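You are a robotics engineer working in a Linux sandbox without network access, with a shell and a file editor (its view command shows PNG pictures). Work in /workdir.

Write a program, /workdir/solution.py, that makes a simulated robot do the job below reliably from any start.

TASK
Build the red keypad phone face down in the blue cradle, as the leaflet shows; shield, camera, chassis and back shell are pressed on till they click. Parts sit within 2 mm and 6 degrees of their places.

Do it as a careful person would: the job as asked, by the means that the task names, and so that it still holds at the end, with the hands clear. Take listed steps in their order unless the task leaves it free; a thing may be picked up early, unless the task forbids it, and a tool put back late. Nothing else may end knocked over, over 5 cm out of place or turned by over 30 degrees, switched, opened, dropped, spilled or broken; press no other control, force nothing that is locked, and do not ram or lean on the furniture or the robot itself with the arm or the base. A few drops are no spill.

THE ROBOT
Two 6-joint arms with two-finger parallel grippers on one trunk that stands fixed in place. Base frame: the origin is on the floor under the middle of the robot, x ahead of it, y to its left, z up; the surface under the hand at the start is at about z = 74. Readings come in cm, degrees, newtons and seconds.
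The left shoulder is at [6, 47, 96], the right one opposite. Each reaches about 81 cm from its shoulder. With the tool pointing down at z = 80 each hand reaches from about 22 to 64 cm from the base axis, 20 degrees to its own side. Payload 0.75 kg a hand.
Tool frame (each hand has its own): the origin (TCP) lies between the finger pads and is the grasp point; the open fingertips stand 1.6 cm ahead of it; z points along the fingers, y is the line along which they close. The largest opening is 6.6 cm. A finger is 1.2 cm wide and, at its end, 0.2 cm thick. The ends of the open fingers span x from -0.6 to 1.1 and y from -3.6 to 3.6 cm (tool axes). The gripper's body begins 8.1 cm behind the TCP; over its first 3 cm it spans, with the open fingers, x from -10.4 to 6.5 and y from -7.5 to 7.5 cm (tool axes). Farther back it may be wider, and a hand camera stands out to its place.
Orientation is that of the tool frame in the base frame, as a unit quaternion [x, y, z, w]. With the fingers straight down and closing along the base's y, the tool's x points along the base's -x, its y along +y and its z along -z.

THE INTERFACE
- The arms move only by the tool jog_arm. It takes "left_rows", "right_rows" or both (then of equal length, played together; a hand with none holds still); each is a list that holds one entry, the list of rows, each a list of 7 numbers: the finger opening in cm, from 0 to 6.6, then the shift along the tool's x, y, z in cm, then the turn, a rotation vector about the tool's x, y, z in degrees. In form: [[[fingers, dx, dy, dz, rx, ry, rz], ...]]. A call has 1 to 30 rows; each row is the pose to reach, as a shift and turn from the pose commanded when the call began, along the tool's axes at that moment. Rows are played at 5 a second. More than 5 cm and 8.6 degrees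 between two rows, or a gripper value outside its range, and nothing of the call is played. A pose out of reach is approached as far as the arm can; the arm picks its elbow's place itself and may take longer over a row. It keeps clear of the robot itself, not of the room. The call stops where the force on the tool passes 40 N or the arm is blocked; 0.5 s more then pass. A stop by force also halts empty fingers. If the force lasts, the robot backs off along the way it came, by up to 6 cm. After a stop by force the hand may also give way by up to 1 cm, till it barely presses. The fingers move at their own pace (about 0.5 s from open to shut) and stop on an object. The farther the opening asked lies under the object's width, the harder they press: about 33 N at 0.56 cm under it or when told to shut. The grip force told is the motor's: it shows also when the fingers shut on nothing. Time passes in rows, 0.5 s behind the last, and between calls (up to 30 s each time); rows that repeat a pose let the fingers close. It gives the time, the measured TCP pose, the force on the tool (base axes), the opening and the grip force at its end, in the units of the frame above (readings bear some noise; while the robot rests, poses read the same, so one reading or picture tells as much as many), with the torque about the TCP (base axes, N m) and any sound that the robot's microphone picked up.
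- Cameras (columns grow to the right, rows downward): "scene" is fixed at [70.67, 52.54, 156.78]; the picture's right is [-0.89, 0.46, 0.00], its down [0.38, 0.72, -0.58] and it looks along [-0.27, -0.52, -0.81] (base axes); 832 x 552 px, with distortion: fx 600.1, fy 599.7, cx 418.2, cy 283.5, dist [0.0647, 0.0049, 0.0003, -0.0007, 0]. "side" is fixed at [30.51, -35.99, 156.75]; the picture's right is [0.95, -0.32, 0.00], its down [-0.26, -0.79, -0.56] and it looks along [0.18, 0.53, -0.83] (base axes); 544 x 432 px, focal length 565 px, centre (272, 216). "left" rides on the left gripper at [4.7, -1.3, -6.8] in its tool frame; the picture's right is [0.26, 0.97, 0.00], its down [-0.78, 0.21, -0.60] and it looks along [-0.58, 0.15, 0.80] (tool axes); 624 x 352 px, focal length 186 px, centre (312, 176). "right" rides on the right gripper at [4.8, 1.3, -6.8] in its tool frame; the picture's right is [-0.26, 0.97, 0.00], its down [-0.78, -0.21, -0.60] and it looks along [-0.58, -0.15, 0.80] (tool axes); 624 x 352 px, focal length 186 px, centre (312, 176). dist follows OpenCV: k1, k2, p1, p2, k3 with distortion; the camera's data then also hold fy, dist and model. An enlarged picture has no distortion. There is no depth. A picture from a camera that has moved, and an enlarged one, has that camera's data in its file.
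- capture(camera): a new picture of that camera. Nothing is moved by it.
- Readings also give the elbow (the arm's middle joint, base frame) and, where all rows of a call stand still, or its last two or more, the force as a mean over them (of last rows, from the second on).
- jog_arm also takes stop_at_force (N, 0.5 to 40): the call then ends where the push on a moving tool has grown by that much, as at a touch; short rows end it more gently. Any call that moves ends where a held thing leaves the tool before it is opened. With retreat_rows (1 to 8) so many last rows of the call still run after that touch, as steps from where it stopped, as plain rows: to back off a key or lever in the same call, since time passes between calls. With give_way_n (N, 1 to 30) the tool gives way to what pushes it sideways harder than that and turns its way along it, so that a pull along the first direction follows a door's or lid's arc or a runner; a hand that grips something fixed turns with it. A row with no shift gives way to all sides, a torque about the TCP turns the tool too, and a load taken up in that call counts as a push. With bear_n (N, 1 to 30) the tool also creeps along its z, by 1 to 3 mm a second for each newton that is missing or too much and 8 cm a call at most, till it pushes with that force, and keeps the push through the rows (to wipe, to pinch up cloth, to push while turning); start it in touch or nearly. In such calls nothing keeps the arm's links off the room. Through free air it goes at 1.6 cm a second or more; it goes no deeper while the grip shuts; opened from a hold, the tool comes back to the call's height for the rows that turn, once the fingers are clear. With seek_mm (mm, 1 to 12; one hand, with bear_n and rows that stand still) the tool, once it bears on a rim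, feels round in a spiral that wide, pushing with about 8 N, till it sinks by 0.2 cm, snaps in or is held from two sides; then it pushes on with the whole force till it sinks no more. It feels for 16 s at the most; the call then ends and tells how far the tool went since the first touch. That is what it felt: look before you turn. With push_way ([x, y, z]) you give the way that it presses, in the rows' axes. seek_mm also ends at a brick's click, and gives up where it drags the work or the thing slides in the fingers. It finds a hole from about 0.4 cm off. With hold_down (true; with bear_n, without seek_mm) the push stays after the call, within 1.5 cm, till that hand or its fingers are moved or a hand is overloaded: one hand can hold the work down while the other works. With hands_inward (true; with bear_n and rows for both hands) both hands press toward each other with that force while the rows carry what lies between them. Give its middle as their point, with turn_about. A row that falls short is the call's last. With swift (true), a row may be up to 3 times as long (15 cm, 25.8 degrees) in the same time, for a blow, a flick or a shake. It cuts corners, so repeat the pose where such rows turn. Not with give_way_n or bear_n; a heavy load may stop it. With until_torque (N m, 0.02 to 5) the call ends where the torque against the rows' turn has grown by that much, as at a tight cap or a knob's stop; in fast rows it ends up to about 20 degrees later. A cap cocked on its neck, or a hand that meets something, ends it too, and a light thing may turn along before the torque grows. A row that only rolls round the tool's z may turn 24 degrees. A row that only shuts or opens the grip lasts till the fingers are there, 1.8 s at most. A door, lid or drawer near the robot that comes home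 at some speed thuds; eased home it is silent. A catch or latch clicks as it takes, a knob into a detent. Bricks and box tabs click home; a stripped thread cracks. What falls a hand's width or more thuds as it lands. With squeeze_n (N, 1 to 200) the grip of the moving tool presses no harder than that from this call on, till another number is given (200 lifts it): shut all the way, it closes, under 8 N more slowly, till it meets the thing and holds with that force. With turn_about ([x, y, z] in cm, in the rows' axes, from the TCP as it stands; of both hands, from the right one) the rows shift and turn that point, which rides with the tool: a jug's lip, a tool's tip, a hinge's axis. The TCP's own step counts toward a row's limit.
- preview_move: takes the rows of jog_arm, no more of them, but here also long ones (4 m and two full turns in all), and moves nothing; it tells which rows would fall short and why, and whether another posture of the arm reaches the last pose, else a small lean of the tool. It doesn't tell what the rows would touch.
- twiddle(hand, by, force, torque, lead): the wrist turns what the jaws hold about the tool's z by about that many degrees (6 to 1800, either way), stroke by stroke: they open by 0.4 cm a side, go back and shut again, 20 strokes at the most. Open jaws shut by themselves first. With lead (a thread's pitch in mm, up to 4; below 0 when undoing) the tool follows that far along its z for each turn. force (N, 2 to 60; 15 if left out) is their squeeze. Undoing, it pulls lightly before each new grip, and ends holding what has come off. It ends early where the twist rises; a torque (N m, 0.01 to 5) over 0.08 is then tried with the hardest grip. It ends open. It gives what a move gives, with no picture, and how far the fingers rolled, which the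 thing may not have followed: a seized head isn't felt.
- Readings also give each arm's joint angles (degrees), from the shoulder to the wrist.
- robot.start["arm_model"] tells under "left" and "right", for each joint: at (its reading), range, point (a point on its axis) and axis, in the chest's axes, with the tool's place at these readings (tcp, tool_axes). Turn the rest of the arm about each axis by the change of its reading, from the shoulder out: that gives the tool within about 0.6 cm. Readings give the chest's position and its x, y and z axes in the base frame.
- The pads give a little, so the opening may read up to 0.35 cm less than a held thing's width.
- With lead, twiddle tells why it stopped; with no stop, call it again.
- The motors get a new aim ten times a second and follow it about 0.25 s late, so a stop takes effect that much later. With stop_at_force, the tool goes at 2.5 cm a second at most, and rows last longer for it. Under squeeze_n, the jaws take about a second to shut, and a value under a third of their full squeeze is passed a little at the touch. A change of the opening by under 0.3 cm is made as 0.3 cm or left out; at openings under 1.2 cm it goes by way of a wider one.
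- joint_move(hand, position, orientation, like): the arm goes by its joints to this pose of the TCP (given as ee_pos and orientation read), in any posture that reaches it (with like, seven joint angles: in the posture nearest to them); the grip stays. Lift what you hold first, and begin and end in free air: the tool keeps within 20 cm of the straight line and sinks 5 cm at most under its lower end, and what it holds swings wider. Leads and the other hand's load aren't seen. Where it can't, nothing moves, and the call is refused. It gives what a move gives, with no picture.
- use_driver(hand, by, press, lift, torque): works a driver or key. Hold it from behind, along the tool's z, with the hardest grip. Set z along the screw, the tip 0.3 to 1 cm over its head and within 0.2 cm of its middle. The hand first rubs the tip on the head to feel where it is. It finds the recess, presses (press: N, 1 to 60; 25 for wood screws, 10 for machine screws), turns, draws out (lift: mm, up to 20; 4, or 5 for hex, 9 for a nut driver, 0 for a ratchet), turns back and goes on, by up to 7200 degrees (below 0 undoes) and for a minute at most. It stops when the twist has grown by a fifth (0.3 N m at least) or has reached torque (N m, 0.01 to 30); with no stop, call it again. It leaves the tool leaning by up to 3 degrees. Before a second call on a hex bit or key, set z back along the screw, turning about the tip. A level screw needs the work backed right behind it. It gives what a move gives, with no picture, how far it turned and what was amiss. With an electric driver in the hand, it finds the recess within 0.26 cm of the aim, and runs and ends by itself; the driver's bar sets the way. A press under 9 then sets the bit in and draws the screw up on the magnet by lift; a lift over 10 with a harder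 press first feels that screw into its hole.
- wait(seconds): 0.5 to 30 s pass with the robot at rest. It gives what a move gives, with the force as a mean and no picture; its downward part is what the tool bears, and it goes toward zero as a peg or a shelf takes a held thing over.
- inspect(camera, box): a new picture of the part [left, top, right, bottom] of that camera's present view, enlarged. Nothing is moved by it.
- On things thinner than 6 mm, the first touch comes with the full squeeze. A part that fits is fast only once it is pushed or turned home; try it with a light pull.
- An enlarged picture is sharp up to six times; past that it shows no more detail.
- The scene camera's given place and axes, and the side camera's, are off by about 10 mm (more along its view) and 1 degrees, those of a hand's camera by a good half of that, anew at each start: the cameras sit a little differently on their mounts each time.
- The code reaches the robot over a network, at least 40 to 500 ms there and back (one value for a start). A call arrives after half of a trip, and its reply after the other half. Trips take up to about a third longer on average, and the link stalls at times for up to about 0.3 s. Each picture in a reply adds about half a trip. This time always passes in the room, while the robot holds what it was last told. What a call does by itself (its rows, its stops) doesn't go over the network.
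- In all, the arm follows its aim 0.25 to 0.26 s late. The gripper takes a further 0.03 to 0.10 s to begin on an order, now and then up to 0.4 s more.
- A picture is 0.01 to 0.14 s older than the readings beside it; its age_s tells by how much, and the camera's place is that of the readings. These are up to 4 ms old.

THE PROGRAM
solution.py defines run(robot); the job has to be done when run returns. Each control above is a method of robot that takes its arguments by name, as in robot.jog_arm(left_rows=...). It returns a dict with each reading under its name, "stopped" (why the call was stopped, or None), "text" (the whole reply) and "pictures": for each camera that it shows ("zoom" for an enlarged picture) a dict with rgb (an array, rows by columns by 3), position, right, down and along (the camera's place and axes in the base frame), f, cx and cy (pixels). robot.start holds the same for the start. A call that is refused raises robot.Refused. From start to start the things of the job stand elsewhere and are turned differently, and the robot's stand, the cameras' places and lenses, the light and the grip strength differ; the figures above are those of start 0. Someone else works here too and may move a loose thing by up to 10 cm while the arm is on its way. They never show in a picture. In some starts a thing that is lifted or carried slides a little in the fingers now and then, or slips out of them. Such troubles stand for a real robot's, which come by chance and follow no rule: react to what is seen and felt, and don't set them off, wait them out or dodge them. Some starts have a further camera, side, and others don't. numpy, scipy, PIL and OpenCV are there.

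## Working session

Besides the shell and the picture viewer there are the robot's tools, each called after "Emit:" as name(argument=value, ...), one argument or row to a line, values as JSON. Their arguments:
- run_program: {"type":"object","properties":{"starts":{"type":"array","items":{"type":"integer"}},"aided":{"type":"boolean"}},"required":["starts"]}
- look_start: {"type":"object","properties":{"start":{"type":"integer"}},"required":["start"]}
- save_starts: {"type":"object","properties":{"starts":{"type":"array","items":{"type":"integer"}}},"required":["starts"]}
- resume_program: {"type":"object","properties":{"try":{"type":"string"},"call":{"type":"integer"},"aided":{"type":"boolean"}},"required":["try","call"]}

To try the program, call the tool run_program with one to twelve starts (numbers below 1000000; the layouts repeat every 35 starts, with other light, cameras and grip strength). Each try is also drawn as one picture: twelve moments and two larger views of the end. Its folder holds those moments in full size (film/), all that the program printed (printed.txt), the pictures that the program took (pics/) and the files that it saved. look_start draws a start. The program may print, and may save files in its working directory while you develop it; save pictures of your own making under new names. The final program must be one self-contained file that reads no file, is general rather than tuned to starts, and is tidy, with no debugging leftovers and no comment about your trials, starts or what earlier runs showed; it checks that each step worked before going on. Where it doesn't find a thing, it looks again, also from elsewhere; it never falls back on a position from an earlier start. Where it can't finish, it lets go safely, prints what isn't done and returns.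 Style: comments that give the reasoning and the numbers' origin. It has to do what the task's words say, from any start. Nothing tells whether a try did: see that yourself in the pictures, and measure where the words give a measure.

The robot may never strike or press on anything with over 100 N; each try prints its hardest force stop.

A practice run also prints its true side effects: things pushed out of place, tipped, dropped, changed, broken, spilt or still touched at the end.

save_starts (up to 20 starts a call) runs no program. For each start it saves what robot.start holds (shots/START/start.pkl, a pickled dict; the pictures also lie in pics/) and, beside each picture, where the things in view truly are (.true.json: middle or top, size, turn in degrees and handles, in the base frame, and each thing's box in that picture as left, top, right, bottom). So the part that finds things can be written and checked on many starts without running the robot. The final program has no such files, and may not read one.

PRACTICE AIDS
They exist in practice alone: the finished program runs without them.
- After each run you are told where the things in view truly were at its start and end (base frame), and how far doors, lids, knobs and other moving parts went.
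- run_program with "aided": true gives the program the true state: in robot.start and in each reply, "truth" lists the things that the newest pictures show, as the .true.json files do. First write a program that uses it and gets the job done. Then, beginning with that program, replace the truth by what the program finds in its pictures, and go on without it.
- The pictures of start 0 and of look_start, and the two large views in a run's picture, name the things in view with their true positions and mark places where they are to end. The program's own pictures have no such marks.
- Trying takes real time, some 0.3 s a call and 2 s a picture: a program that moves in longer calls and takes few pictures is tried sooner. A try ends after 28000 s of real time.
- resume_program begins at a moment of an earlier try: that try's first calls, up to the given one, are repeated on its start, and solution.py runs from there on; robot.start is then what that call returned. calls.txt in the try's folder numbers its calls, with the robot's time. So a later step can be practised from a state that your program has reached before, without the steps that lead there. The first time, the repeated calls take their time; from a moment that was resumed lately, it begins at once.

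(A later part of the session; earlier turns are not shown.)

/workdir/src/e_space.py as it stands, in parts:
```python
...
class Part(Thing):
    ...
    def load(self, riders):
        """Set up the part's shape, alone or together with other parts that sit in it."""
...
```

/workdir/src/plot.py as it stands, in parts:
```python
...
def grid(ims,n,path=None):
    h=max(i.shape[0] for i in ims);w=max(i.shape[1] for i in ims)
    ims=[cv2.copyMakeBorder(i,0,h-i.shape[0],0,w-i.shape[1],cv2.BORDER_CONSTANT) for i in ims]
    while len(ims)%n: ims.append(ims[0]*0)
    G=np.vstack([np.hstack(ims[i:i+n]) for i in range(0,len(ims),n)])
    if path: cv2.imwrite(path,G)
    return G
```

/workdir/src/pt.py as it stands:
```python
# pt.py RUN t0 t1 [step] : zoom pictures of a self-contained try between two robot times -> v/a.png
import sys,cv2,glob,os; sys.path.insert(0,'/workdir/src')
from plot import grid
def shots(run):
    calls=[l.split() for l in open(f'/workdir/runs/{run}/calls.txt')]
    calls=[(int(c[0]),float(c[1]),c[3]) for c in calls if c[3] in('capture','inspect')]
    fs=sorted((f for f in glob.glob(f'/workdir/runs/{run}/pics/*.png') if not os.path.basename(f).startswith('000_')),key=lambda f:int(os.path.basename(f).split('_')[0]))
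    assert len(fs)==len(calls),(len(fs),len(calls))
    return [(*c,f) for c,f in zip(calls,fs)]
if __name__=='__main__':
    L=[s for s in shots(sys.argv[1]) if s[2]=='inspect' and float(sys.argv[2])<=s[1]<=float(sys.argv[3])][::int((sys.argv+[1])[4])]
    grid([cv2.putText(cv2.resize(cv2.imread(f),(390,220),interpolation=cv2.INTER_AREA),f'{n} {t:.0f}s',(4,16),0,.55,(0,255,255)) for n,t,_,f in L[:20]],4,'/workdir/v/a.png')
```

```bash
cd /workdir && cat src/b_models.py && cat src/d_arm.py
```

```text
from a_geometry import *

# ------------------------------------------------------------------ models
# Sizes are in cm, measured in enlarged hand-camera pictures from several sides. Each part's origin is under
# its middle, with x toward the phone's top. The scene's origin is on the table under the cradle's middle.

# Colour of a level face in the usual light, how far its brightness may stray (metal mirrors the room),
# and how far its tint may stray if that is more than usual (the board is speckled with solder).
PAINTS = {
    "table": ((151, 152, 147), 0.35), "mat": ((128, 150, 165), 0.3), "blue": ((52, 81, 140), 0.3),
    "red": ((137, 47, 42), 0.3), "green": ((48, 85, 55), 0.3, 0.27), "grey": ((75, 77, 79), 0.3),
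    "black": ((33, 33, 33), 0.45), "chip": ((38, 39, 39), 0.4), "key": ((59, 60, 60), 0.4),
    "finger": ((38, 38, 38), 0.5), "white": ((203, 200, 190), 0.3), "label": ((187, 185, 180), 0.3),
    "yellow": ((187, 156, 32), 0.3), "gold": ((168, 123, 45), 0.35), "orange": ((163, 119, 16), 0.4),
    "brass": ((142, 106, 39), 0.6), "steel": ((135, 134, 127), 0.7), "guide": ((108, 110, 108), 0.6),
    "glass": ((69, 84, 94), 0.4), "scarlet": ((157, 44, 38), 0.3), "leaf": ((41, 115, 55), 0.3),
    "azure": ((47, 89, 164), 0.35), "hole": ((50, 58, 65), 0.8), "lens": ((33, 33, 37), 0.7)}
SIDES = (1, -1)
MAT, STAND, FILM = 0.4, 1.1, 0.003
# The low blocks on the mats that the parts are laid out on: x, y, length, width.
STANDS = {"housing": (6.5, 10.0, 12.6, 4.2), "display": (-6.0, 26.8, 5.2, 2.8), "keypad": (-6.0, 10.0, 4.4, 3.2),
          "earpiece": (-6.0, 20.75, 1.1, 0.7), "microphone": (-6.0, -18.45, 0.9, 0.7), "board": (6.5, -10.0, 11.6, 3.5),
          "shield": (-6.0, -13.35, 2.0, 1.4), "camera": (4.55, -26.25, 1.4, 0.7), "buzzer": (-6.0, -8.25, 1.4, 0.7),
          "chassis": (6.5, 19.0, 12.6, 4.2), "loudspeaker": (4.5, 26.8, 2.2, 0.8), "lamp": (-6.0, 16.05, 1.4, 0.7),
          "battery": (-6.0, -24.2, 5.6, 2.4), "shell": (6.5, -19.0, 12.6, 4.2)}


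def block(x, y, long, wide, bottom, top, paint, corner=0, **more):
    return prism(oblong(x, y, long, wide, corner), bottom, top, paint, **more)


def disc(x, y, across, bottom, top, paint, **more):
    return prism(circle(x, y, across), bottom, top, paint, **more)


def patch(x, y, long, wide, height, paint, **more):
    return marking(oblong(x, y, long, wide), height, paint, **more)


def spot(x, y, across, height, paint, **more):
    return marking(circle(x, y, across), height, paint, **more)


def frame(outer, inner, bottom, top, paint, **more):
    """A wall between two outlines, as convex pieces."""
    return [prism(np.array([outer[k - 1], outer[k], inner[k], inner[k - 1]]), bottom, top, paint, **more)
            for k in range(len(outer))]


def fence(x, y, long, wide, bottom, top, paint, thick=0.16):
    outer = oblong(x, y, long + 2 * thick, wide + 2 * thick)
    return frame(outer, oblong(x, y, long, wide), bottom, top, paint, trust=0.3)


def ring(x, y, across, bottom, top, paint):
    return frame(circle(x, y, across + 0.32), circle(x, y, across), bottom, top, paint, trust=0.3)


def bench():
    top = 1.39
    solids = [block(0, 0, 16.36, 8.75, 0, top, "blue", 0.57),
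              marking(np.array([[8.08, 0], [7.13, 0.92], [7.13, -0.92]]), top, "white")]
    for a in SIDES:
        solids += [block(a * 6.52, 0, 0.49, 3.2, top, top + 0.36, "guide", trust=0.1),
                   block(1.98, a * 18.22, 23.56, 23.57, 0, MAT, "mat", 0.8),
                   disc(-1.3, a * 7.4, 0.57, MAT, MAT + 0.07, "steel"),
                   disc(12.84, a * 29.04, 0.57, MAT, MAT + 0.07, "steel")]
        for b in SIDES:
            solids += [block(a * 4.61, b * 3.03, 1.21, 0.46, top, top + 0.36, "guide", trust=0.1),
                       disc(a * 7.43, b * 3.6, 0.56, top, top + 0.09, "steel")]
    return solids + [block(*stand, MAT, STAND, "mat", trust=0.15) for stand in STANDS.values()]


def housing():
    floor = 0.13
    return [*frame(oblong(0, 0, 12.4, 5.4, 0.69), oblong(0, 0, 12.0, 5.0, 0.5), 0, 0.35, "red"),
            *frame(oblong(0, 0, 12.0, 5.0), oblong(-2.9, 0, 3.8, 4.0), 0, floor, "red"),
            patch(2.0, 0, 4.47, 3.48, floor, "glass", trust=0.3),
            *fence(2.01, 0, 5.1, 4.1, floor, floor + 0.2, "red"),
            *fence(5.28, 0, 1.0, 1.9, floor, floor + 0.2, "red"),
            *fence(-5.57, 0, 0.8, 1.3, floor, floor + 0.2, "red"),
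            *[patch(5.3, 0.2 * k, 0.4, 0.1, floor, "key") for k in range(-2, 3)],
            spot(-5.59, 0, 0.1, floor, "key"),
            *[solid for x, y in ((5.4, 1.92), (-5.4, 1.82)) for solid in (
                disc(x, y, 0.6, floor, 0.59, "red", trust=0.3),
                prism(circle(x, y, 0.34), 0.6, 1.0, "red", circle(x, y, 0.15), trust=0.1))],
            *[block(a * 4.85, b * 2.45, 0.6, 0.16, floor, 0.59, "red", trust=0.1) for a in SIDES for b in SIDES],
            *[block(a * 5.95, -1.3, 0.16, 0.5, floor, 0.6, "red", trust=0.1) for a in SIDES]]


def display():
    top = 0.41
    return [block(0, 0, 5.0, 4.0, 0, top, "steel"), patch(-1.85, 0, 1.3, 2.2, top, "orange"),
            patch(1.0, 0, 1.21, 2.61, top, "label", trust=0.3), block(0, 0, 4.6, 3.6, 0, -FILM, "lens", flat=True)]


def keypad():
    top, dots = 0.56, {(2, 1): "scarlet", (2, -1): "leaf"}
    return [block(0, 0, 4.2, 4.4, 0.17, top, "white"), block(0, 0, 3.7, 3.9, 0, 0.15, "key", trust=0),
            block(0, 0, 3.7, 3.9, 0, -FILM, "key", flat=True),
            *[spot(0.75 * i, 1.3 * j, 0.4, top, dots.get((i, j), "key"))
              for i in range(-2, 3) for j in (-1, 0, 1)]]


def earpiece():
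    top = 0.4
    return [block(0, 0, 0.9, 1.8, 0, top, "black"), patch(0, 0, 0.62, 0.91, top, "steel"),
            *[patch(0, a * 0.68, 0.62, 0.18, top, "gold") for a in SIDES]]


def microphone():
    top = 0.39
    return [block(0, 0, 0.7, 1.2, 0, top, "azure"), spot(0, 0, 0.44, top, "gold")]


def board():
    top = 0.09
    holes = ((5.43, 1.92), (-5.41, 1.81))
    return [block(0, 0, 11.4, 4.7, 0, top, "green"),
            *[solid for x, y in holes for solid in (
                spot(x, y, 0.6, top, "gold"), spot(x, y, 0.38, top + FILM, "hole", trust=0))],
            *fence(4.83, 0.0, 1.27, 1.28, top, top + 0.18, "black", 0.11),
            *ring(-4.71, -1.3, 1.28, top, top + 0.17, "black"),
            prism(oblong(-2.79, 0, 1.47, 2.28), top, top + 0.24, "chip", oblong(-2.83, 0, 1.36, 2.13)),
            block(0.71, 0, 2.63, 1.82, top, top + 0.35, "steel", trust=0.5),
            block(-5.44, 0, 0.55, 0.75, top, top + 0.3, "steel", trust=0.3),
            block(3.22, -0.89, 0.39, 1.19, top, top + 0.31, "black", trust=0.3),
            *[patch(3.16, -0.9 + 0.35 * k, 0.34, 0.23, top + 0.34, "gold", trust=0.5) for k in (-1, 0, 1)]]


def shield():
    top = 0.36
    return [block(0, 0, 1.8, 2.6, 0, top, "steel"),
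            *[spot(a * 0.5, 0.6 * k, 0.1, top, "black") for a in SIDES for k in (-1.5, -0.5, 0.5, 1.5)]]


def camera():
    body, top = 0.54, 0.98
    return [block(0, 0, 1.2, 1.2, 0, body, "black"), disc(0, 0, 0.81, body, top - 0.1, "black"),
            disc(0, 0, 0.68, top - 0.1, top, "black", trust=0.3), spot(0, 0, 0.67, top, "steel", trust=0.5),
            spot(0, 0, 0.49, top + FILM, "lens", trust=0.5)]


def buzzer():
    top = 0.32
    return [disc(0, 0, 1.19, 0, top, "brass"), spot(0, 0, 0.83, top, "chip")]


def chassis():
    top = 0.92
    return [block(0, 0, 12.4, 5.4, 0, top, "grey", 0.69), patch(4.81, 0, 1.49, 1.5, top, "hole", trust=0.3),
            patch(0.21, 0, 3.61, 3.01, top, "label"),
            *[patch(2.97, -0.85 + 0.35 * k, 0.32, 0.21, top, "gold") for k in (-1, 0, 1)],
            *fence(0.41, 0, 5.5, 3.7, top, top + 0.13, "grey"),
            *ring(4.7, 1.61, 1.3, top, top + 0.18, "grey"), *ring(-4.29, 0, 2.1, top, top + 0.17, "grey"),
            *[block(x, a * 2.45, 0.6, 0.15, top, top + 0.2, "grey", trust=0.1) for x in (3.42, -4.02) for a in SIDES]]


def loudspeaker():
    top = 0.49
    return [disc(0, 0, 2.0, 0, top, "black"), spot(0, 0, 1.25, top, "steel")]


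def lamp():
    top = 0.53
    return [disc(0, 0, 1.2, 0, top, "white"), spot(0, 0, 0.48, top, "yellow")]


def battery():
    top = 0.52
    return [block(0, 0, 5.4, 3.6, 0, top, "yellow"), patch(2.45, 0, 0.4, 3.51, top, "chip"),
            patch(-1.98, 0, 0.8, 2.76, top, "label"),
            *[patch(2.52, -0.85 + 0.35 * k, 0.36, 0.23, top + FILM, "gold", trust=0.5) for k in (-1, 0, 1)]]


def shell():
    top = 0.75
    return [block(0, 0, 12.4, 5.4, 0, top, "red", 0.7), spot(4.73, 1.62, 0.74, top, "label"),
            spot(4.83, 0, 1.12, top, "steel"), spot(4.82, 0, 0.84, top + FILM, "chip"),
            *[patch(-4.3 + 0.3 * k, 0, 0.1, wide, top, "key")
              for k, wide in zip(range(-2, 3), (1.0, 1.6, 1.8, 1.6, 1.0))]]


def finger(side=1):
    """The finger on that side of the tool's y axis, in the tool's frame, with the jaws shut."""
    def section(z):
        back = 1.6 - z
        far, near = -0.18 - 0.36 * back, 0.82 + 0.2 * back
        inner, outer = -0.006 + 0.1 * back, 0.16 + 0.44 * back
        return vector([far, near, near, far], side * np.array([inner, inner, outer, outer]), z)
    return [Solid(section(-2.5), section(1.6), "finger"), Solid(section(-6.0), section(-2.5), "finger", trust=0)]
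from a_geometry import *
from c_vision import *

# --------------------------------------------------------------------- arm

MOVING = [0, 1, 3, 4, 5, 6]  # the third of the seven joints is locked
# Friction: a joint stands still while its command minus its angle lies in a band, but for a slow creep toward the
# band's middle. Middle and half width in degrees, and the share crept in one call; fitted to small moves in free air.
BAND_MIDDLE = np.array([0.0, -1.48, -0.43, 0.05, -0.02, 0.05])
BAND_HALF = np.array([0.2, 1.22, 0.52, 0.13, 0.25, 0.23])
CREEP = np.array([0.11, 0.03, 0.15, 0.02, 0.08, 0.05])
# The robot plays each pose with a random error: so many degrees in each joint, and so many cm along the arm.
JITTER, REACH_JITTER = np.array([0.06, 0.17, 0.1, 0.12, 0.13, 0.17]), 0.06
STIFFNESS = np.array([1.5, 5.0, 6.5, 0.5, 2.5, 0.25])  # N m a degree, from pressing on the table
OPEN = 6.6
TIP = np.array([0.3, 0.0, 1.6])  # between the fingertips, in the tool's frame


class Linkage:
    """Kinematics of one arm in the base frame: waist, shoulder, elbow and a three-axis wrist."""

    def __init__(self, start, hand):
        model = start["arm_model"][hand]
        points = np.array(model["point"])
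        self.shoulder = points[1] + start["chest position"]
        upper = points[3] - points[1]
        self.upper, self.fore, self.hand = map(length, (upper, points[5] - points[3], model["tcp"] - points[5]))
        # The upper arm is cranked: it leans forward by this much at a reading of zero.
        forward = np.cross(model["axis"][1], UP)
        self.crank = np.degrees(np.arctan2(upper @ forward, upper[2])) - model["at"][1]
        mirror = np.sign(model["axis"][0][2])
        self.signs = np.array([mirror, 1, 1, mirror, 1, mirror])
        self.limits = np.array(model["range"])[MOVING]
        self.farthest = self.limits[1, 1] - 0.3  # the shoulder's forward limit is what ends the reach

    def forward(self, joints):
        a = np.moveaxis(joints * self.signs, -1, 0)
        return (pose(place=self.shoulder) @ spin(2, a[0]) @ spin(1, a[1] + self.crank) @ shift(0, 0, self.upper)
                @ spin(1, a[2] - self.crank) @ shift(0, 0, self.fore)
                @ spin(2, a[3]) @ spin(1, a[4]) @ shift(0, 0, self.hand) @ spin(2, a[5]))

    def backward(self, T):
        """Joint angles with the elbow up and the wrist bent down; a pose out of reach gives a straight arm."""
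        wrist = T[..., :3, 3] - self.hand * T[..., :3, 2] - self.shoulder
        waist = np.degrees(np.arctan2(wrist[..., 1], wrist[..., 0]))
        cosine = (length(wrist) ** 2 - self.upper ** 2 - self.fore ** 2) / (2 * self.upper * self.fore)
        bend = np.arccos(np.clip(cosine, -1, 1))
        dip = np.arctan2(self.fore * np.sin(bend), self.upper + self.fore * np.cos(bend))
        lean = angle(wrist, UP) - np.degrees(dip)
        bend = np.degrees(bend)
        M = inverse(spin(2, waist) @ spin(1, lean + bend)) @ T
        wrist_angles = np.degrees([np.arctan2(M[..., 1, 2], M[..., 0, 2]), np.arccos(np.clip(M[..., 2, 2], -1, 1)),
                                   np.arctan2(M[..., 2, 1], -M[..., 2, 0])])
        return np.stack([waist, lean - self.crank, bend + self.crank, *wrist_angles], -1) * self.signs

    def room(self, joints):
        """Degrees left before a joint's limit, a nearly straight elbow or a nearly straight wrist."""
        to_limit = np.minimum(joints - self.limits[:, 0], self.limits[:, 1] - joints).min(-1)
        return np.minimum(to_limit, np.minimum((joints[..., 2] - self.crank - 18) / 2, joints[..., 4] - 15))


class Arm:
    """One arm: where its tool truly is in the scene, learnt from its camera, and how to bring it somewhere."""

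    # Errors to be learnt: the scene's pose in the base frame, joint zeros, sag of the joints under their load,
    # and a fixed error of the tool's frame. Their usual sizes come from fits to many views.
    DOUBT = np.r_[10, 10, 1, 0.7, 0.7, 8, np.full(6, 3.0), np.full(3, 0.7), np.full(3, 0.1), np.full(3, 0.4)]
    UNEXPLAINED = np.r_[np.full(3, 0.03), np.full(3, 0.08)]

    def __init__(self, robot, hand):
        self.robot, self.hand, self.linkage = robot, hand, Linkage(robot.start, hand)
        self.side = np.sign(self.linkage.shoulder[1])
        self.snaps, self.held, self.other = 0, None, None
        self.read(robot.start)
        self.command, self.opening = self.linkage.forward(self.joints), OPEN
        self.read_mount = inverse(self.command) @ Picture(robot.start["pictures"][hand]).read_pose
        self.mount, self.calibrated, self.cast = self.read_mount, False, np.zeros(3)
        self.band_offset, self.jitter, self.adrift = np.zeros(6), np.zeros(6), False
        self.base, self.errors, self.error_spread = np.eye(4), np.zeros(len(self.DOUBT)), spread(self.DOUBT)
        self.fixes, self.leftover = [], np.zeros(6)
        self.fingers = [Thing("finger", finger(side)) for side in SIDES]

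    # ---- where the tool is

    def read(self, reply):
        tool = pose(Rotation.from_quat(reply[self.hand + "_orientation"]).as_matrix(), reply[self.hand + "_ee_pos"])
        self.joints, self.gap = self.linkage.backward(tool), reply[self.hand + "_finger_gap"]
        self.just_read = True

    def _sagged(self, joints, errors):
        """True joint angles: the zeros are off, and shoulder, elbow and wrist yield with their level lever."""
        linkage, true = self.linkage, joints + errors[..., 6:12]
        upper, fore = sine(joints[..., 1] + linkage.crank), sine(joints[..., 1] + joints[..., 2])
        hand = sine(joints[..., 1] + joints[..., 2] + joints[..., 4] * np.cos(np.radians(joints[..., 3])))
        true[..., [1, 2, 4]] += errors[..., 12:15] * vector(upper + fore + 0.3 * hand, fore + 0.3 * hand, hand)
        return true

    def _ends(self, errors):
        return inverse(nudged(self.base, errors[..., :6])), nudged(np.eye(4), errors[..., 15:])

    def _model(self, joints, errors):
        before, after = self._ends(errors)
        return before @ self.linkage.forward(self._sagged(joints, errors)) @ after

    def _sensitivity(self, joints):
        """The modelled tool poses and their derivatives by the errors."""
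        count = len(self.errors)
        tools = self._model(joints[..., None, :], self.errors + 1e-3 * np.eye(count + 1, count, -1))
        return tools[..., 0, :, :], np.swapaxes(difference(tools[..., 1:, :, :], tools[..., :1, :, :]), -1, -2) / 1e-3

    def _nearness(self, joints):
        """What the model left unexplained at the last fix still holds close to that posture."""
        return np.exp(-length(joints - self.fixes[-1][0]) / 25) if self.fixes else np.zeros(np.shape(joints)[:-1])

    def tool_at(self, joints):
        return nudged(self._model(joints, self.errors), self._nearness(joints)[..., None] * self.leftover)

    def joints_for(self, tools):
        before, after = self._ends(self.errors)
        true = self.linkage.backward(inverse(before) @ tools @ inverse(after))
        leftover = self._nearness(true - self.errors[6:12])[..., None] * self.leftover
        true = self.linkage.backward(inverse(before) @ nudged(tools, -leftover) @ inverse(after))
        joints = true
        for _ in range(3):
            joints = joints + true - self._sagged(joints, self.errors)
        return joints

    def room(self, tools):
        """Degrees that the joints have to spare at these tool poses; negative where they are out of reach."""
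        joints = self.joints_for(tools)
        true_bend = self._sagged(joints, self.errors)[..., 2] - self.linkage.crank
        return np.minimum(self.linkage.room(joints), (true_bend - 18) / 2)

    @property
    def tool(self):
        return self.tool_at(self.joints)

    def tool_spread(self):
        slopes = self._sensitivity(self.joints)[1]
        return slopes @ self.error_spread @ slopes.T + spread(self.UNEXPLAINED * (2.5 - self._nearness(self.joints)))

    def learn(self, tool):
        """Note where the tool was seen to be, and fit the errors to all such fixes."""
        # Fixes from nearly the same posture share their error, so the newest stands for them all.
        self.fixes = [fix for fix in self.fixes if length(fix[0] - self.joints) > 6] + [(self.joints, tool)]
        joints, seen = map(np.array, zip(*self.fixes))
        for _ in range(3):
            tools, slopes = self._sensitivity(joints)
            misses = difference(seen, tools) / self.UNEXPLAINED
            weights = 1 / np.sqrt(1 + np.mean(misses ** 2, 1) / 100)[:, None]
            rows = (slopes * (weights / self.UNEXPLAINED)[..., None]).reshape(-1, len(self.errors))
            self.error_spread = np.linalg.inv(rows.T @ rows + spread(1 / self.DOUBT))
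            pull = rows.T @ (misses * weights).ravel() - self.errors / self.DOUBT ** 2
            self.errors = self.errors + self.error_spread @ pull
        self.leftover = difference(tool, self._model(self.joints, self.errors))

    # ---- pictures

    def picture(self, point=None, across=None):
        """A new picture: the whole view, or an enlargement that is so many cm high at a point of the tool's frame."""
        if point is None:
            shot = self.robot.capture(camera=self.hand)["pictures"][self.hand]
        else:
            whole = Picture(self.robot.start["pictures"][self.hand])
            seen = carry(inverse(self.mount), point)
            half = whole.size / 2 * np.clip(across * whole.f / seen[2] / whole.size[1], 1 / 6, 1)
            middle = np.clip(whole.pixels(seen), half, whole.size - half)
            box = np.rint(np.r_[middle - half, middle + half]).astype(int).tolist()
            shot = self.robot.inspect(camera=self.hand, box=box)["pictures"]["zoom"]
        picture = Picture(shot, point is None)
        # A picture's place tells how the arm has crept since the last move. It disagrees with the move's own reading
        # by up to 1 mm, depending on the posture, so the two are tied together anew after each move.
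        if self.just_read:
            change = difference(inverse(self.linkage.forward(self.joints)) @ picture.read_pose, self.read_mount)
            self.read_mount = nudged(self.read_mount, (1 - 0.6 * self._nearness(self.joints)) * change)
            self.just_read = False
        picture.joints = self.joints = self.linkage.backward(picture.read_pose @ inverse(self.read_mount))
        return picture

    def riders(self, tool):
        """The fingers and what they hold, posed for this pose of the tool."""
        for thing, side in zip(self.fingers, SIDES):
            thing.pose = tool @ shift(0, side * self.gap / 2, 0)
        if self.held:
            self.held.pose = tool @ self.held.grip
        return self.fingers + [self.held] * bool(self.held)

    # ---- moving

    def release(self):
        """Note that the held part has left the fingers."""
        self.riders(self.tool)
        self.held.grip, self.held.known, self.held = None, False, None

    def heed(self, reply):
        """Take in the reply to a move. Raises Stopped if the robot has cut the move short."""
        self.read(reply)
        # A push fit snaps as it goes home and pops if it comes out again.
        sounds = reply["text"].partition("heard:")[2].partition("\n")[0]
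        self.snaps += sounds.count("snap") - sounds.count("pop")
        short = "out of reach" in reply["text"]
        self.adrift |= short
        # After a stop the robot commands both arms to about where they are; only a move by the joints makes it certain.
        for arm in (self, self.other) if reply["stopped"] else ():
            arm.read(reply)
            arm.command, arm.adrift = arm.linkage.forward(arm.joints + arm.band(arm.joints)[0]), True
        if self.held and (self.gap < 0.1 or "left the tool" in reply["text"]):
            self.release()
            raise Stopped
        if reply["stopped"] or short:
            raise Stopped

    def jog(self, commands, **options):
        """Play poses of the base frame as rows, with more between them where a step would be too long."""
        while len(commands):
            batch = [self.command]
            while len(commands) and len(batch) <= 30:
                step = difference(commands[0], batch[-1])
                pieces = int(max(length(step[:3]) / 4.5, length(step[3:]) / 8)) + 1
                batch.append(nudged(batch[-1], step / pieces))
                commands = commands[1:] if pieces == 1 else commands
            rows = difference(inverse(self.command) @ np.array(batch[1:]), np.eye(4))
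            self.command = batch[-1]
            rows = [[self.opening, *row] for row in rows.tolist()]
            self.heed(self.robot.jog_arm(**{self.hand + "_rows": [rows]}, **options))

    def jump(self, tool):
        """A move by the joints, in free air, to a pose of the base frame."""
        with suppress(self.robot.Refused):
            reply = self.robot.joint_move(hand=self.hand, position=tool[:3, 3].tolist(),
                                          orientation=Rotation.from_matrix(tool[:3, :3]).as_quat().tolist(),
                                          like=np.insert(self.linkage.backward(tool), 2, 0).tolist())
            self.command, self.adrift = tool, False
            self.heed(reply)

    def grip(self, opening, seconds=0.5, **options):
        """Work the fingers, with a fine move that keeps their tips in place and down, then rest till they are there."""
        self.opening = float(np.clip(opening, 0, OPEN))
        self.edge(carry(self.tool, TIP) - 0.04 * UP, True, **options)
        self.heed(self.robot.wait(seconds=seconds))

    def band(self, joints):
        """Middles and half widths of the friction bands. The shoulder's sinks and widens as the arm reaches out."""
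        lever = sine(joints[..., 1] + self.linkage.crank) + sine(joints[..., 1] + joints[..., 2])
        load = (lever - 1.6)[..., None] * np.eye(6)[1]
        return BAND_MIDDLE + self.band_offset - 0.9 * load, BAND_HALF + 0.5 * load

    def follow(self, path, pace):
        """Go through joint angles, at pace cm a row. Each command leads by the band, so all joints set off together."""
        path = np.vstack([self.joints, path])
        steps = np.abs(difference(self.linkage.forward(path[1:]), self.linkage.forward(path[:-1])))
        cost = np.r_[0, np.cumsum(np.maximum(length(steps[:, :3]) / pace, length(steps[:, 3:]) / 6) + 1e-6)]
        # The first rows take up the bands, and the last ones slow down.
        marks = np.r_[0, 0, np.arange(0.4, cost[-1] - 0.5), max(cost[-1] - 0.25, cost[-1] * 0.7), cost[-1]]
        rows = np.array([np.interp(marks, cost, joint) for joint in path.T]).T
        ways = np.diff(rows[1:], axis=0)
        leads = np.clip(ways[np.clip(np.arange(len(rows)) - 2, 0, None)] / 0.03, -1, 1)
        middles, halves = self.band(rows)
        commands = rows + middles + leads * halves
        commands[0] = (commands[1] + self.linkage.backward(self.command)) / 2
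        self.jog(self.linkage.forward(commands))
        self.jitter = np.zeros(6)

    def straight(self, tool, pace=0.8):
        """A straight move of the tool to a pose of the scene."""
        start = self.tool
        self.follow(self.joints_for(nudged(start, np.outer(np.linspace(0.1, 1, 10), difference(tool, start)))), pace)

    def edge(self, goal, touching=False, upright=0.6, **options):
        """A fine move that brings the fingertips to a point; upright is the weight of a miss in height. The command is
        only shifted, since the robot plays turns with an error of about 0.3 degrees. The shift allows for the joints
        that will stick, and keeps the shoulder's command off its limit."""
        before, commanded = self.joints, self.linkage.backward(self.command)
        probes = 0.01 * np.eye(6)
        tools = self.tool_at(np.vstack([before, before + probes]))
        here = carry(tools, TIP)
        point_slopes, turn_slopes = (here[1:] - here[0]) / 0.01, difference(tools[1:], tools[0])[:, 3:] / 0.01
        command_slopes = (self.linkage.backward(nudged(self.command, probes[:3])) - commanded) / 0.01
        middle, half = self.band(before)
        wrist = carry(self.command, [0, 0, -self.linkage.hand])
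        along = REACH_JITTER * unit(wrist - self.linkage.shoulder) @ command_slopes
        draws = DICE.normal(size=(20, 1, 7)) @ np.vstack([np.diag(JITTER), along])
        draws = np.vstack([draws, -draws])

        def slack(shifts):
            """Each joint's command, counted from the middle of its band. A small shift keeps most of the last error."""
            kept = 0.8 * np.exp(-length(shifts) / 1.5)[..., None] * self.jitter
            return commanded + shifts @ command_slopes - middle - before + kept

        def motion(slacks):
            return slacks - np.clip(slacks, -half, half) * (1 - CREEP)

        def merit(shifts):
            moved = motion(slack(shifts) + draws)
            miss = (here[0] + moved @ point_slopes - goal) * [1, 1, upright]
            beyond = np.maximum(commanded[1] + shifts @ command_slopes[:, 1] - self.linkage.farthest, 0)
            badness = np.mean(length(miss) ** 2 + (0.04 * length(moved @ turn_slopes)) ** 2, 0)
            return -badness - (0.01 * length(shifts)) ** 2 - beyond ** 2

        way = self.base[:3, :3] @ (goal - here[0])
        step = max((climb(merit, way, spread([size] * 3), 9) for size in (0.2, 0.8)), key=lambda found: found[1])[0]
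        # A row that stands still makes the wrist wander, by 1 mm at the tips.
        step, pieces = unit(step) * max(length(step), 0.04), int(length(step) / 0.25) + 1
        self.jog(nudged(self.command, np.outer(np.arange(1, pieces + 1) / pieces, np.r_[step, 0, 0, 0])), **options)
        if not touching:
            # How each joint has moved tells the error that it was played with; a little of that error is lasting.
            usual, grid = np.hypot(JITTER, along), np.linspace(-4, 4, 41)[:, None]
            guesses = slack(step) + grid * usual
            misses = (motion(guesses) + before - self.joints) / (0.06 + 0.15 * usual)
            odds = np.exp(-0.5 * grid ** 2) * (np.exp(-0.5 * misses ** 2) + 1e-9)
            told = self.linkage.backward(self.command) - middle - before
            error = np.sum(odds * guesses, 0) / odds.sum(0) - told
            self.jitter, self.band_offset = 0.9 * error, 0.98 * self.band_offset - 0.1 * error

    def bear_down(self, point, forces, snaps):
        """Press with a point of the tool's frame that rests on something, harder and harder till so many snaps are
        heard or the point slides off. Each joint's command leads by its own share of the load: a command that is
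        merely lowered would also push sideways, with some two thirds of the force."""
        heights = carry(self.linkage.forward(self.joints + 0.01 * np.eye(7, 6, -1)), point)[:, 2]
        per_newton = np.degrees(heights[0] - heights[1:]) / STIFFNESS
        rest, spot, wanted, last = self.linkage.backward(self.command), carry(self.tool, point), self.snaps + snaps, 0
        for force in np.minimum(forces, (self.linkage.farthest - rest[1]) / per_newton[1]):
            ramp = np.r_[np.linspace(last, force, 6)[1:], force, force]
            self.jog(self.linkage.forward(rest + np.outer(ramp, per_newton)))
            last = force
            if self.snaps >= wanted or length((carry(self.tool, point) - spot)[:2]) > 0.3:
                break
        self.jog(self.linkage.forward(rest + np.outer(np.linspace(last, 0, 5)[1:], per_newton)))
```

```bash
cd /workdir && cat > src/hid.py <<'EOF'
# hid.py RUN : per zoom, share of green / grey / red pixels
import sys,cv2,json,numpy as np; sys.path.insert(0,'/workdir/src')
import pt
def info(run):
    out=[]
    for n,t,k,f in pt.shots(run):
        if k!='inspect': continue
        im=cv2.resize(cv2.imread(f),(156,88),interpolation=cv2.INTER_AREA).astype(float)
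        b,g,r=im[...,0],im[...,1],im[...,2]
        green=((g>r*1.3)&(g>b*1.2)).mean(); red=((r>g*1.8)&(r>b*1.8)).mean(); blue=((b>r*1.9)&(b>g*1.35)).mean()
        j=json.load(open(f[:-4]+'.json'))
        out.append((n,t,f,green,red,blue,j.get('f')))
    return out
if __name__=='__main__':
    print(' | '.join(f'{n} {t:.0f}s g{g*100:.0f} r{r*100:.0f} b{b*100:.0f} f{ff:.0f}' for n,t,f,g,r,b,ff in info(sys.argv[1]) if g>0.05 and b>0.03))
EOF
python3 src/hid.py 055_start400002
```

```text
22 29s g8 r15 b7 f319 | 37 51s g7 r0 b41 f1116 | 460 578s g35 r0 b11 f618 | 465 582s g35 r1 b10 f618 | 483 602s g50 r5 b6 f848 | 503 632s g19 r3 b18 f753 | 506 634s g24 r3 b21 f753 | 510 637s g26 r3 b22 f753 | 524 653s g45 r8 b17 f1116 | 529 668s g48 r7 b5 f1110 | 544 687s g47 r7 b6 f1110 | 602 778s g6 r5 b23 f873 | 605 781s g10 r9 b21 f880 | 612 787s g11 r10 b20 f873 | 634 810s g31 r11 b15 f1116 | 637 814s g31 r13 b31 f1116 | 649 830s g31 r13 b31 f1110 | 678 877s g15 r4 b16 f936 | 681 880s g20 r5 b13 f936 | 685 882s g21 r5 b11 f936 | 701 899s g27 r10 b11 f1110 | 705 902s g33 r6 b30 f936 | 707 903s g21 r11 b33 f1116
```

```bash
cd /workdir && cat > src/hid2.py <<'EOF'
# groups of zooms without a move between them
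import sys,cv2,json,numpy as np; sys.path.insert(0,'/workdir/src')
import pt
def groups(run):
    calls=[l.split() for l in open(f'/workdir/runs/{run}/calls.txt')]
    files={n:f for n,t,k,f in pt.shots(run)}
    G=[];cur=[]
    for c in calls:
        if c[3]=='inspect': cur.append((int(c[0]),float(c[1]),files[int(c[0])]))
        elif c[3]!='capture':
            if cur: G.append(cur)
            cur=[]
    if cur: G.append(cur)
    return G
if __name__=='__main__':
    for r in sys.argv[1:]:
        print(r,[(g[0][0],int(g[0][1]),len(g)) for g in groups(r) if len(g)>=2])
EOF
python3 src/hid2.py $(ls runs | grep 055_)
```

```text
055_start126386 [(58, 80, 2), (77, 110, 2), (81, 115, 2), (491, 570, 5), (772, 905, 2), (1033, 1226, 4), (1124, 1359, 4)]
055_start21398 [(58, 91, 2), (74, 119, 3), (79, 127, 3), (90, 142, 3), (95, 149, 3), (452, 589, 5), (741, 1009, 2), (954, 1311, 4)]
055_start34718 [(37, 62, 3), (57, 99, 2), (412, 639, 5), (679, 1080, 2), (931, 1466, 2), (940, 1478, 2)]
055_start400002 [(37, 51, 2), (60, 86, 2), (79, 117, 2), (430, 541, 5), (705, 902, 2), (917, 1165, 2), (926, 1173, 2)]
055_start646584 [(37, 53, 3), (61, 91, 2), (65, 97, 2), (81, 124, 2), (369, 476, 5), (612, 799, 2), (666, 868, 2), (910, 1206, 4)]
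055_start736027 [(34, 49, 3), (61, 92, 2), (77, 119, 3), (82, 125, 3), (90, 135, 3), (95, 141, 3), (383, 510, 5), (658, 879, 2), (877, 1182, 2), (886, 1191, 2)]
055_start738768 [(59, 85, 2), (78, 115, 2), (82, 120, 2), (415, 549, 5), (704, 928, 2), (952, 1256, 4), (1001, 1321, 4)]
055_start749161 [(56, 85, 2), (75, 117, 2), (79, 122, 2), (404, 517, 5), (749, 1000, 2), (984, 1323, 4), (1034, 1402, 2), (1043, 1412, 2)]
055_start771924 [(43, 58, 2), (63, 91, 2), (79, 118, 2), (83, 123, 2), (336, 433, 5), (612, 810, 2), (845, 1104, 4)]
055_start776903 [(37, 55, 3), (66, 100, 2), (432, 558, 5), (474, 615, 5), (884, 1187, 2), (1171, 1603, 4), (1220, 1674, 4)]
055_start855026 [(40, 64, 3), (64, 107, 2), (83, 146, 2), (87, 152, 2), (312, 481, 5), (574, 903, 2), (817, 1281, 4)]
055_start980426 [(37, 45, 2), (62, 80, 3), (79, 106, 2), (483, 524, 5), (758, 863, 2), (957, 1093, 4)]
```

```bash
cd /workdir && cat > src/hid3.py <<'EOF'
import sys,cv2,numpy as np; sys.path.insert(0,'/workdir/src')
from hid2 import groups
from plot import grid
ims=[]
for r in sys.argv[1:]:
    G=groups(r)
    g5=[g for g in G if len(g)==5][-1]
    g2=[g for g in G if len(g)==2 and g[0][0]>g5[0][0]+200][0]
    g4=[g for g in G if len(g)>=2 and g[0][0]>g2[0][0]+150]
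    g4=[g for g in g4 if len(g)==4][-1:] or [g4[-2]+g4[-1]]
    for n,t,f in (g5[0],g2[0],g4[0][0]):
        ims.append(cv2.putText(cv2.resize(cv2.imread(f),(520,293),interpolation=cv2.INTER_AREA),f'{r[9:]} {n} {t:.0f}s',(4,16),0,.55,(0,255,255)))
grid(ims,3,'/workdir/v/a.png')
EOF
python3 src/hid3.py 055_start400002 055_start736027 055_start749161 055_start126386
```

```text
(no output)
```

View /workdir/v/a.png

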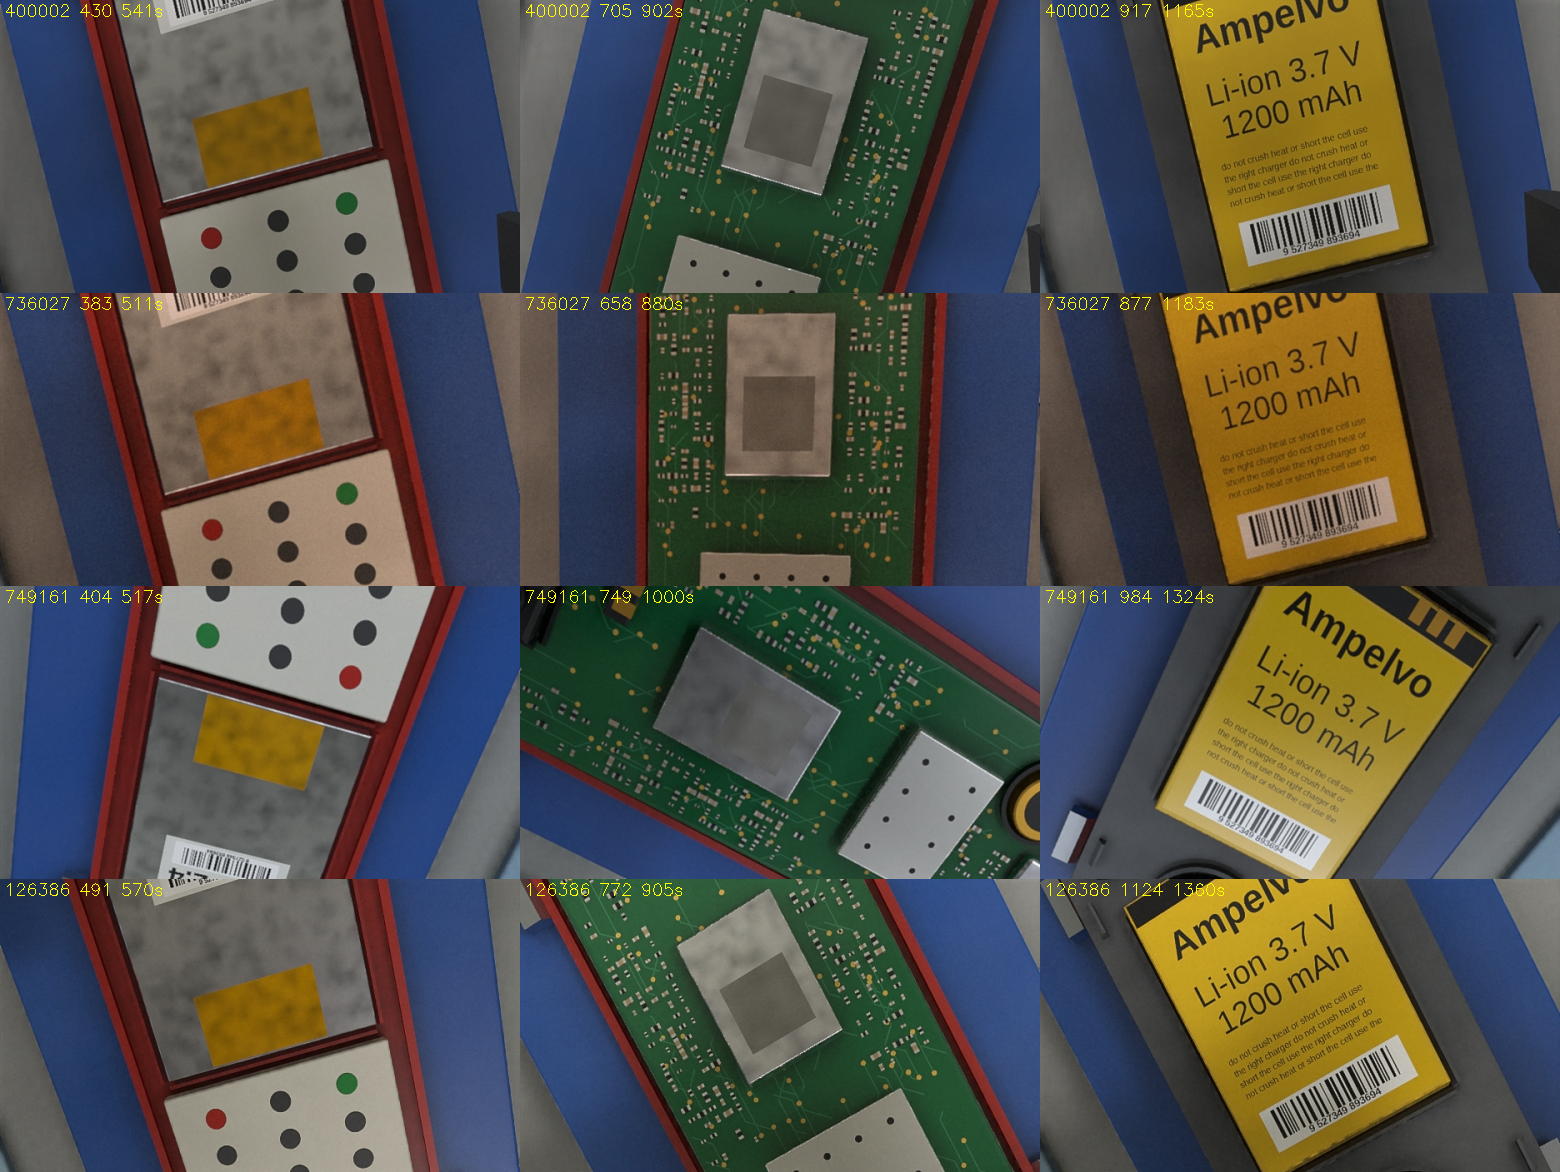

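```bash
cd /workdir && cat > src/hid3.py <<'EOF'
import sys,cv2,numpy as np; sys.path.insert(0,'/workdir/src')
from hid2 import groups
from plot import grid
def green(f):
    im=cv2.resize(cv2.imread(f),(156,88),interpolation=cv2.INTER_AREA).astype(float); b,g,r=im[...,0],im[...,1],im[...,2]
    return ((g>r*1.3)&(g>b*1.2)).mean(), ((b>r*1.9)&(b>g*1.35)).mean(), ((r>b*2)&(g>b*1.6)&(r>90)).mean()
ims=[]
for r in sys.argv[1:]:
    G=groups(r)
    g5=[g for g in G if len(g)==5][-1]
    g2=[g for g in G if len(g)==2 and g[0][0]>g5[0][0]+200 and green(g[0][2])[0]>0.1][-1]
    g4=[g for g in G if len(g)>=2 and g[0][0]>g2[0][0]+150]
    g4=[g for g in g4 if len(g)==4][-1:] or [g4[-2]+g4[-1]]
    # the camera after its press: last zoom of the board in the cradle before the buzzer's pick
    Z=[z for g in G for z in g if g5[0][0]<z[0]<g2[0][0]]
    S=[green(z[2]) for z in Z]
    inc=[s[0]>0.04 and s[1]>0.03 for s in S]
    k=len(Z)-1
    while inc[k]: k-=1
    while not inc[k]: k-=1
    for n,t,f in (g5[3],g5[4],Z[k],g2[1],g4[0][2]):
        im=cv2.imread(f); h,w=im.shape[:2]; im=im[:,w//2-h//2:w//2+h//2]
        ims.append(cv2.putText(cv2.resize(im,(300,300),interpolation=cv2.INTER_AREA),f'{r[9:]} {n} {t:.0f}s',(4,16),0,.55,(0,255,255)))
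grid(ims,5,'/workdir/v/a.png')
EOF
python3 src/hid3.py 055_start400002 055_start736027 055_start749161 055_start126386
```

```text
(no output)
```

View /workdir/v/a.png

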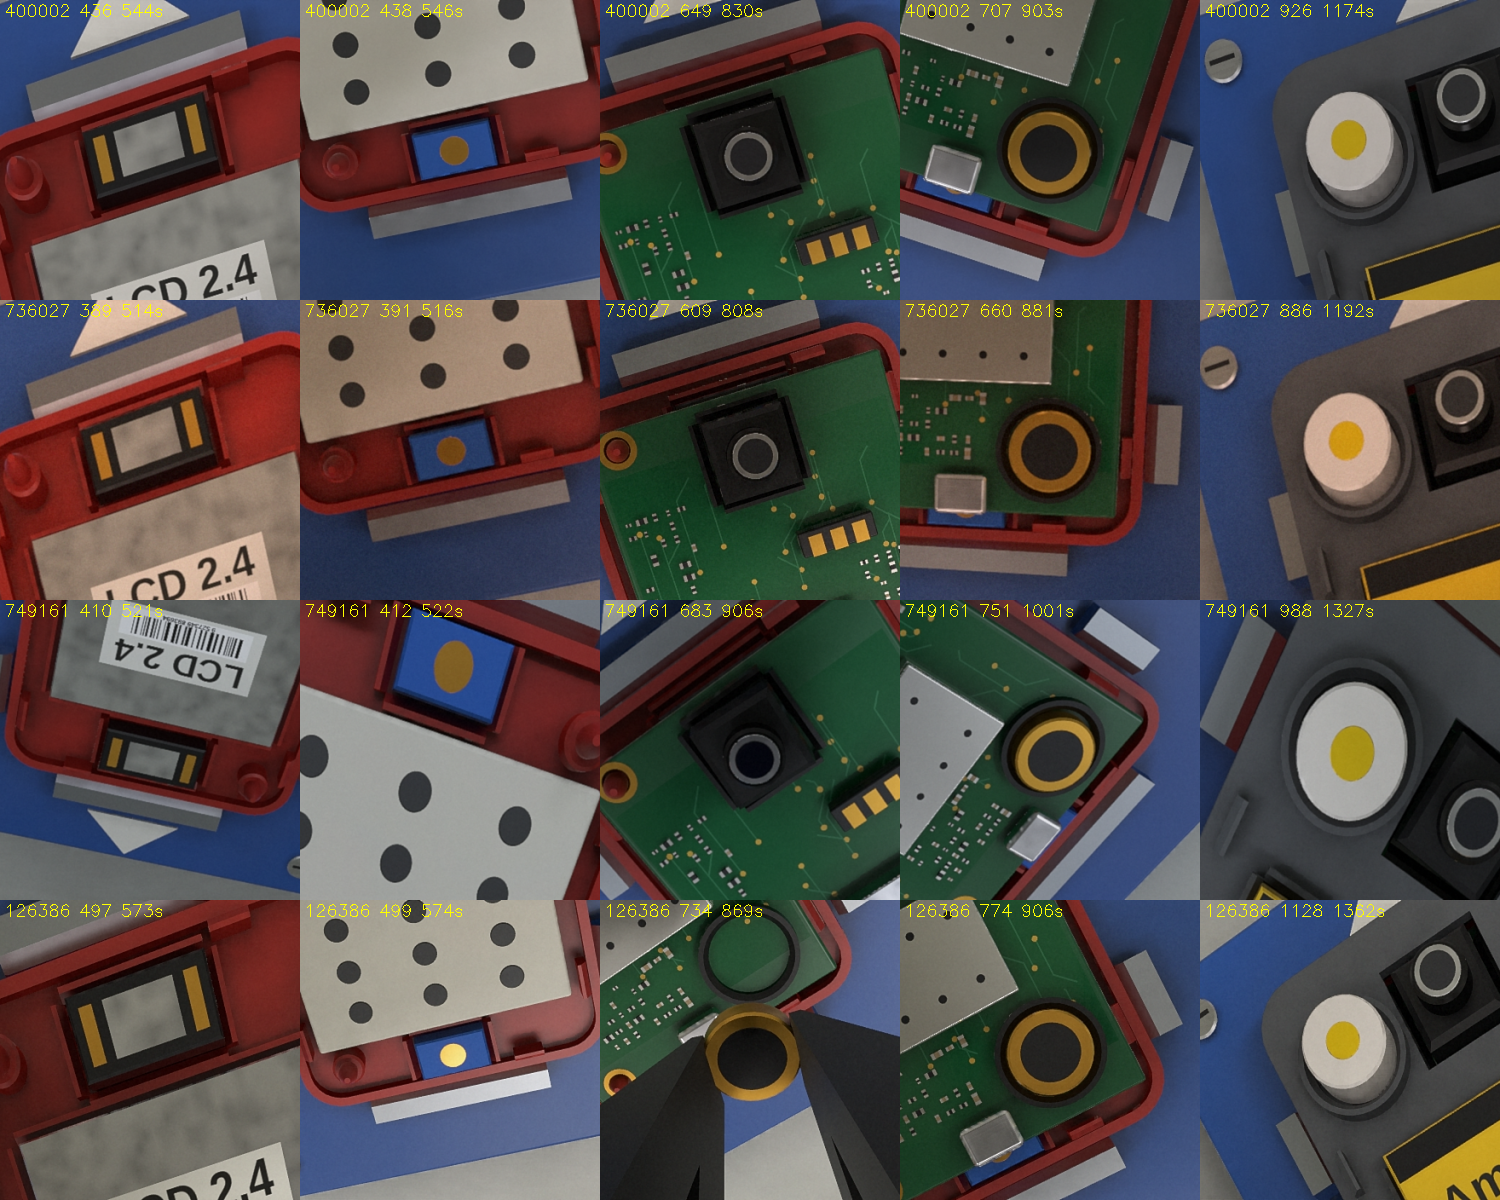

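```bash
cd /workdir && ./py - <<'EOF'
import cv2,numpy as np,pt
from plot import grid
ims=[]
for r,n in (('055_start400002',649),('055_start736027',609),('055_start749161',683),('055_start646584',588),('055_start646584',575),('055_start646584',566)):
    c=[s for s in pt.shots(r) if s[0]==n]
    f=c[0][3]; im=cv2.imread(f); h,w=im.shape[:2]; print(r,n,h,w,c[0][2])
    k=int(h*0.3); im=im[h//2-k:h//2+k,w//2-k:w//2+k].astype(float)
    im=np.clip(255*(im/90)**0.9,0,255).astype('uint8')
    ims.append(cv2.putText(cv2.resize(im,(500,500),interpolation=cv2.INTER_CUBIC),f'{r[9:]} {n}',(4,16),0,.55,(0,0,255)))
grid(ims,3,'v/a.png')
EOF
```

```text
055_start400002 649 352 624 inspect
055_start736027 609 352 624 inspect
055_start749161 683 352 624 inspect
055_start646584 588 352 624 inspect
055_start646584 575 352 624 inspect
055_start646584 566 352 624 inspect
```

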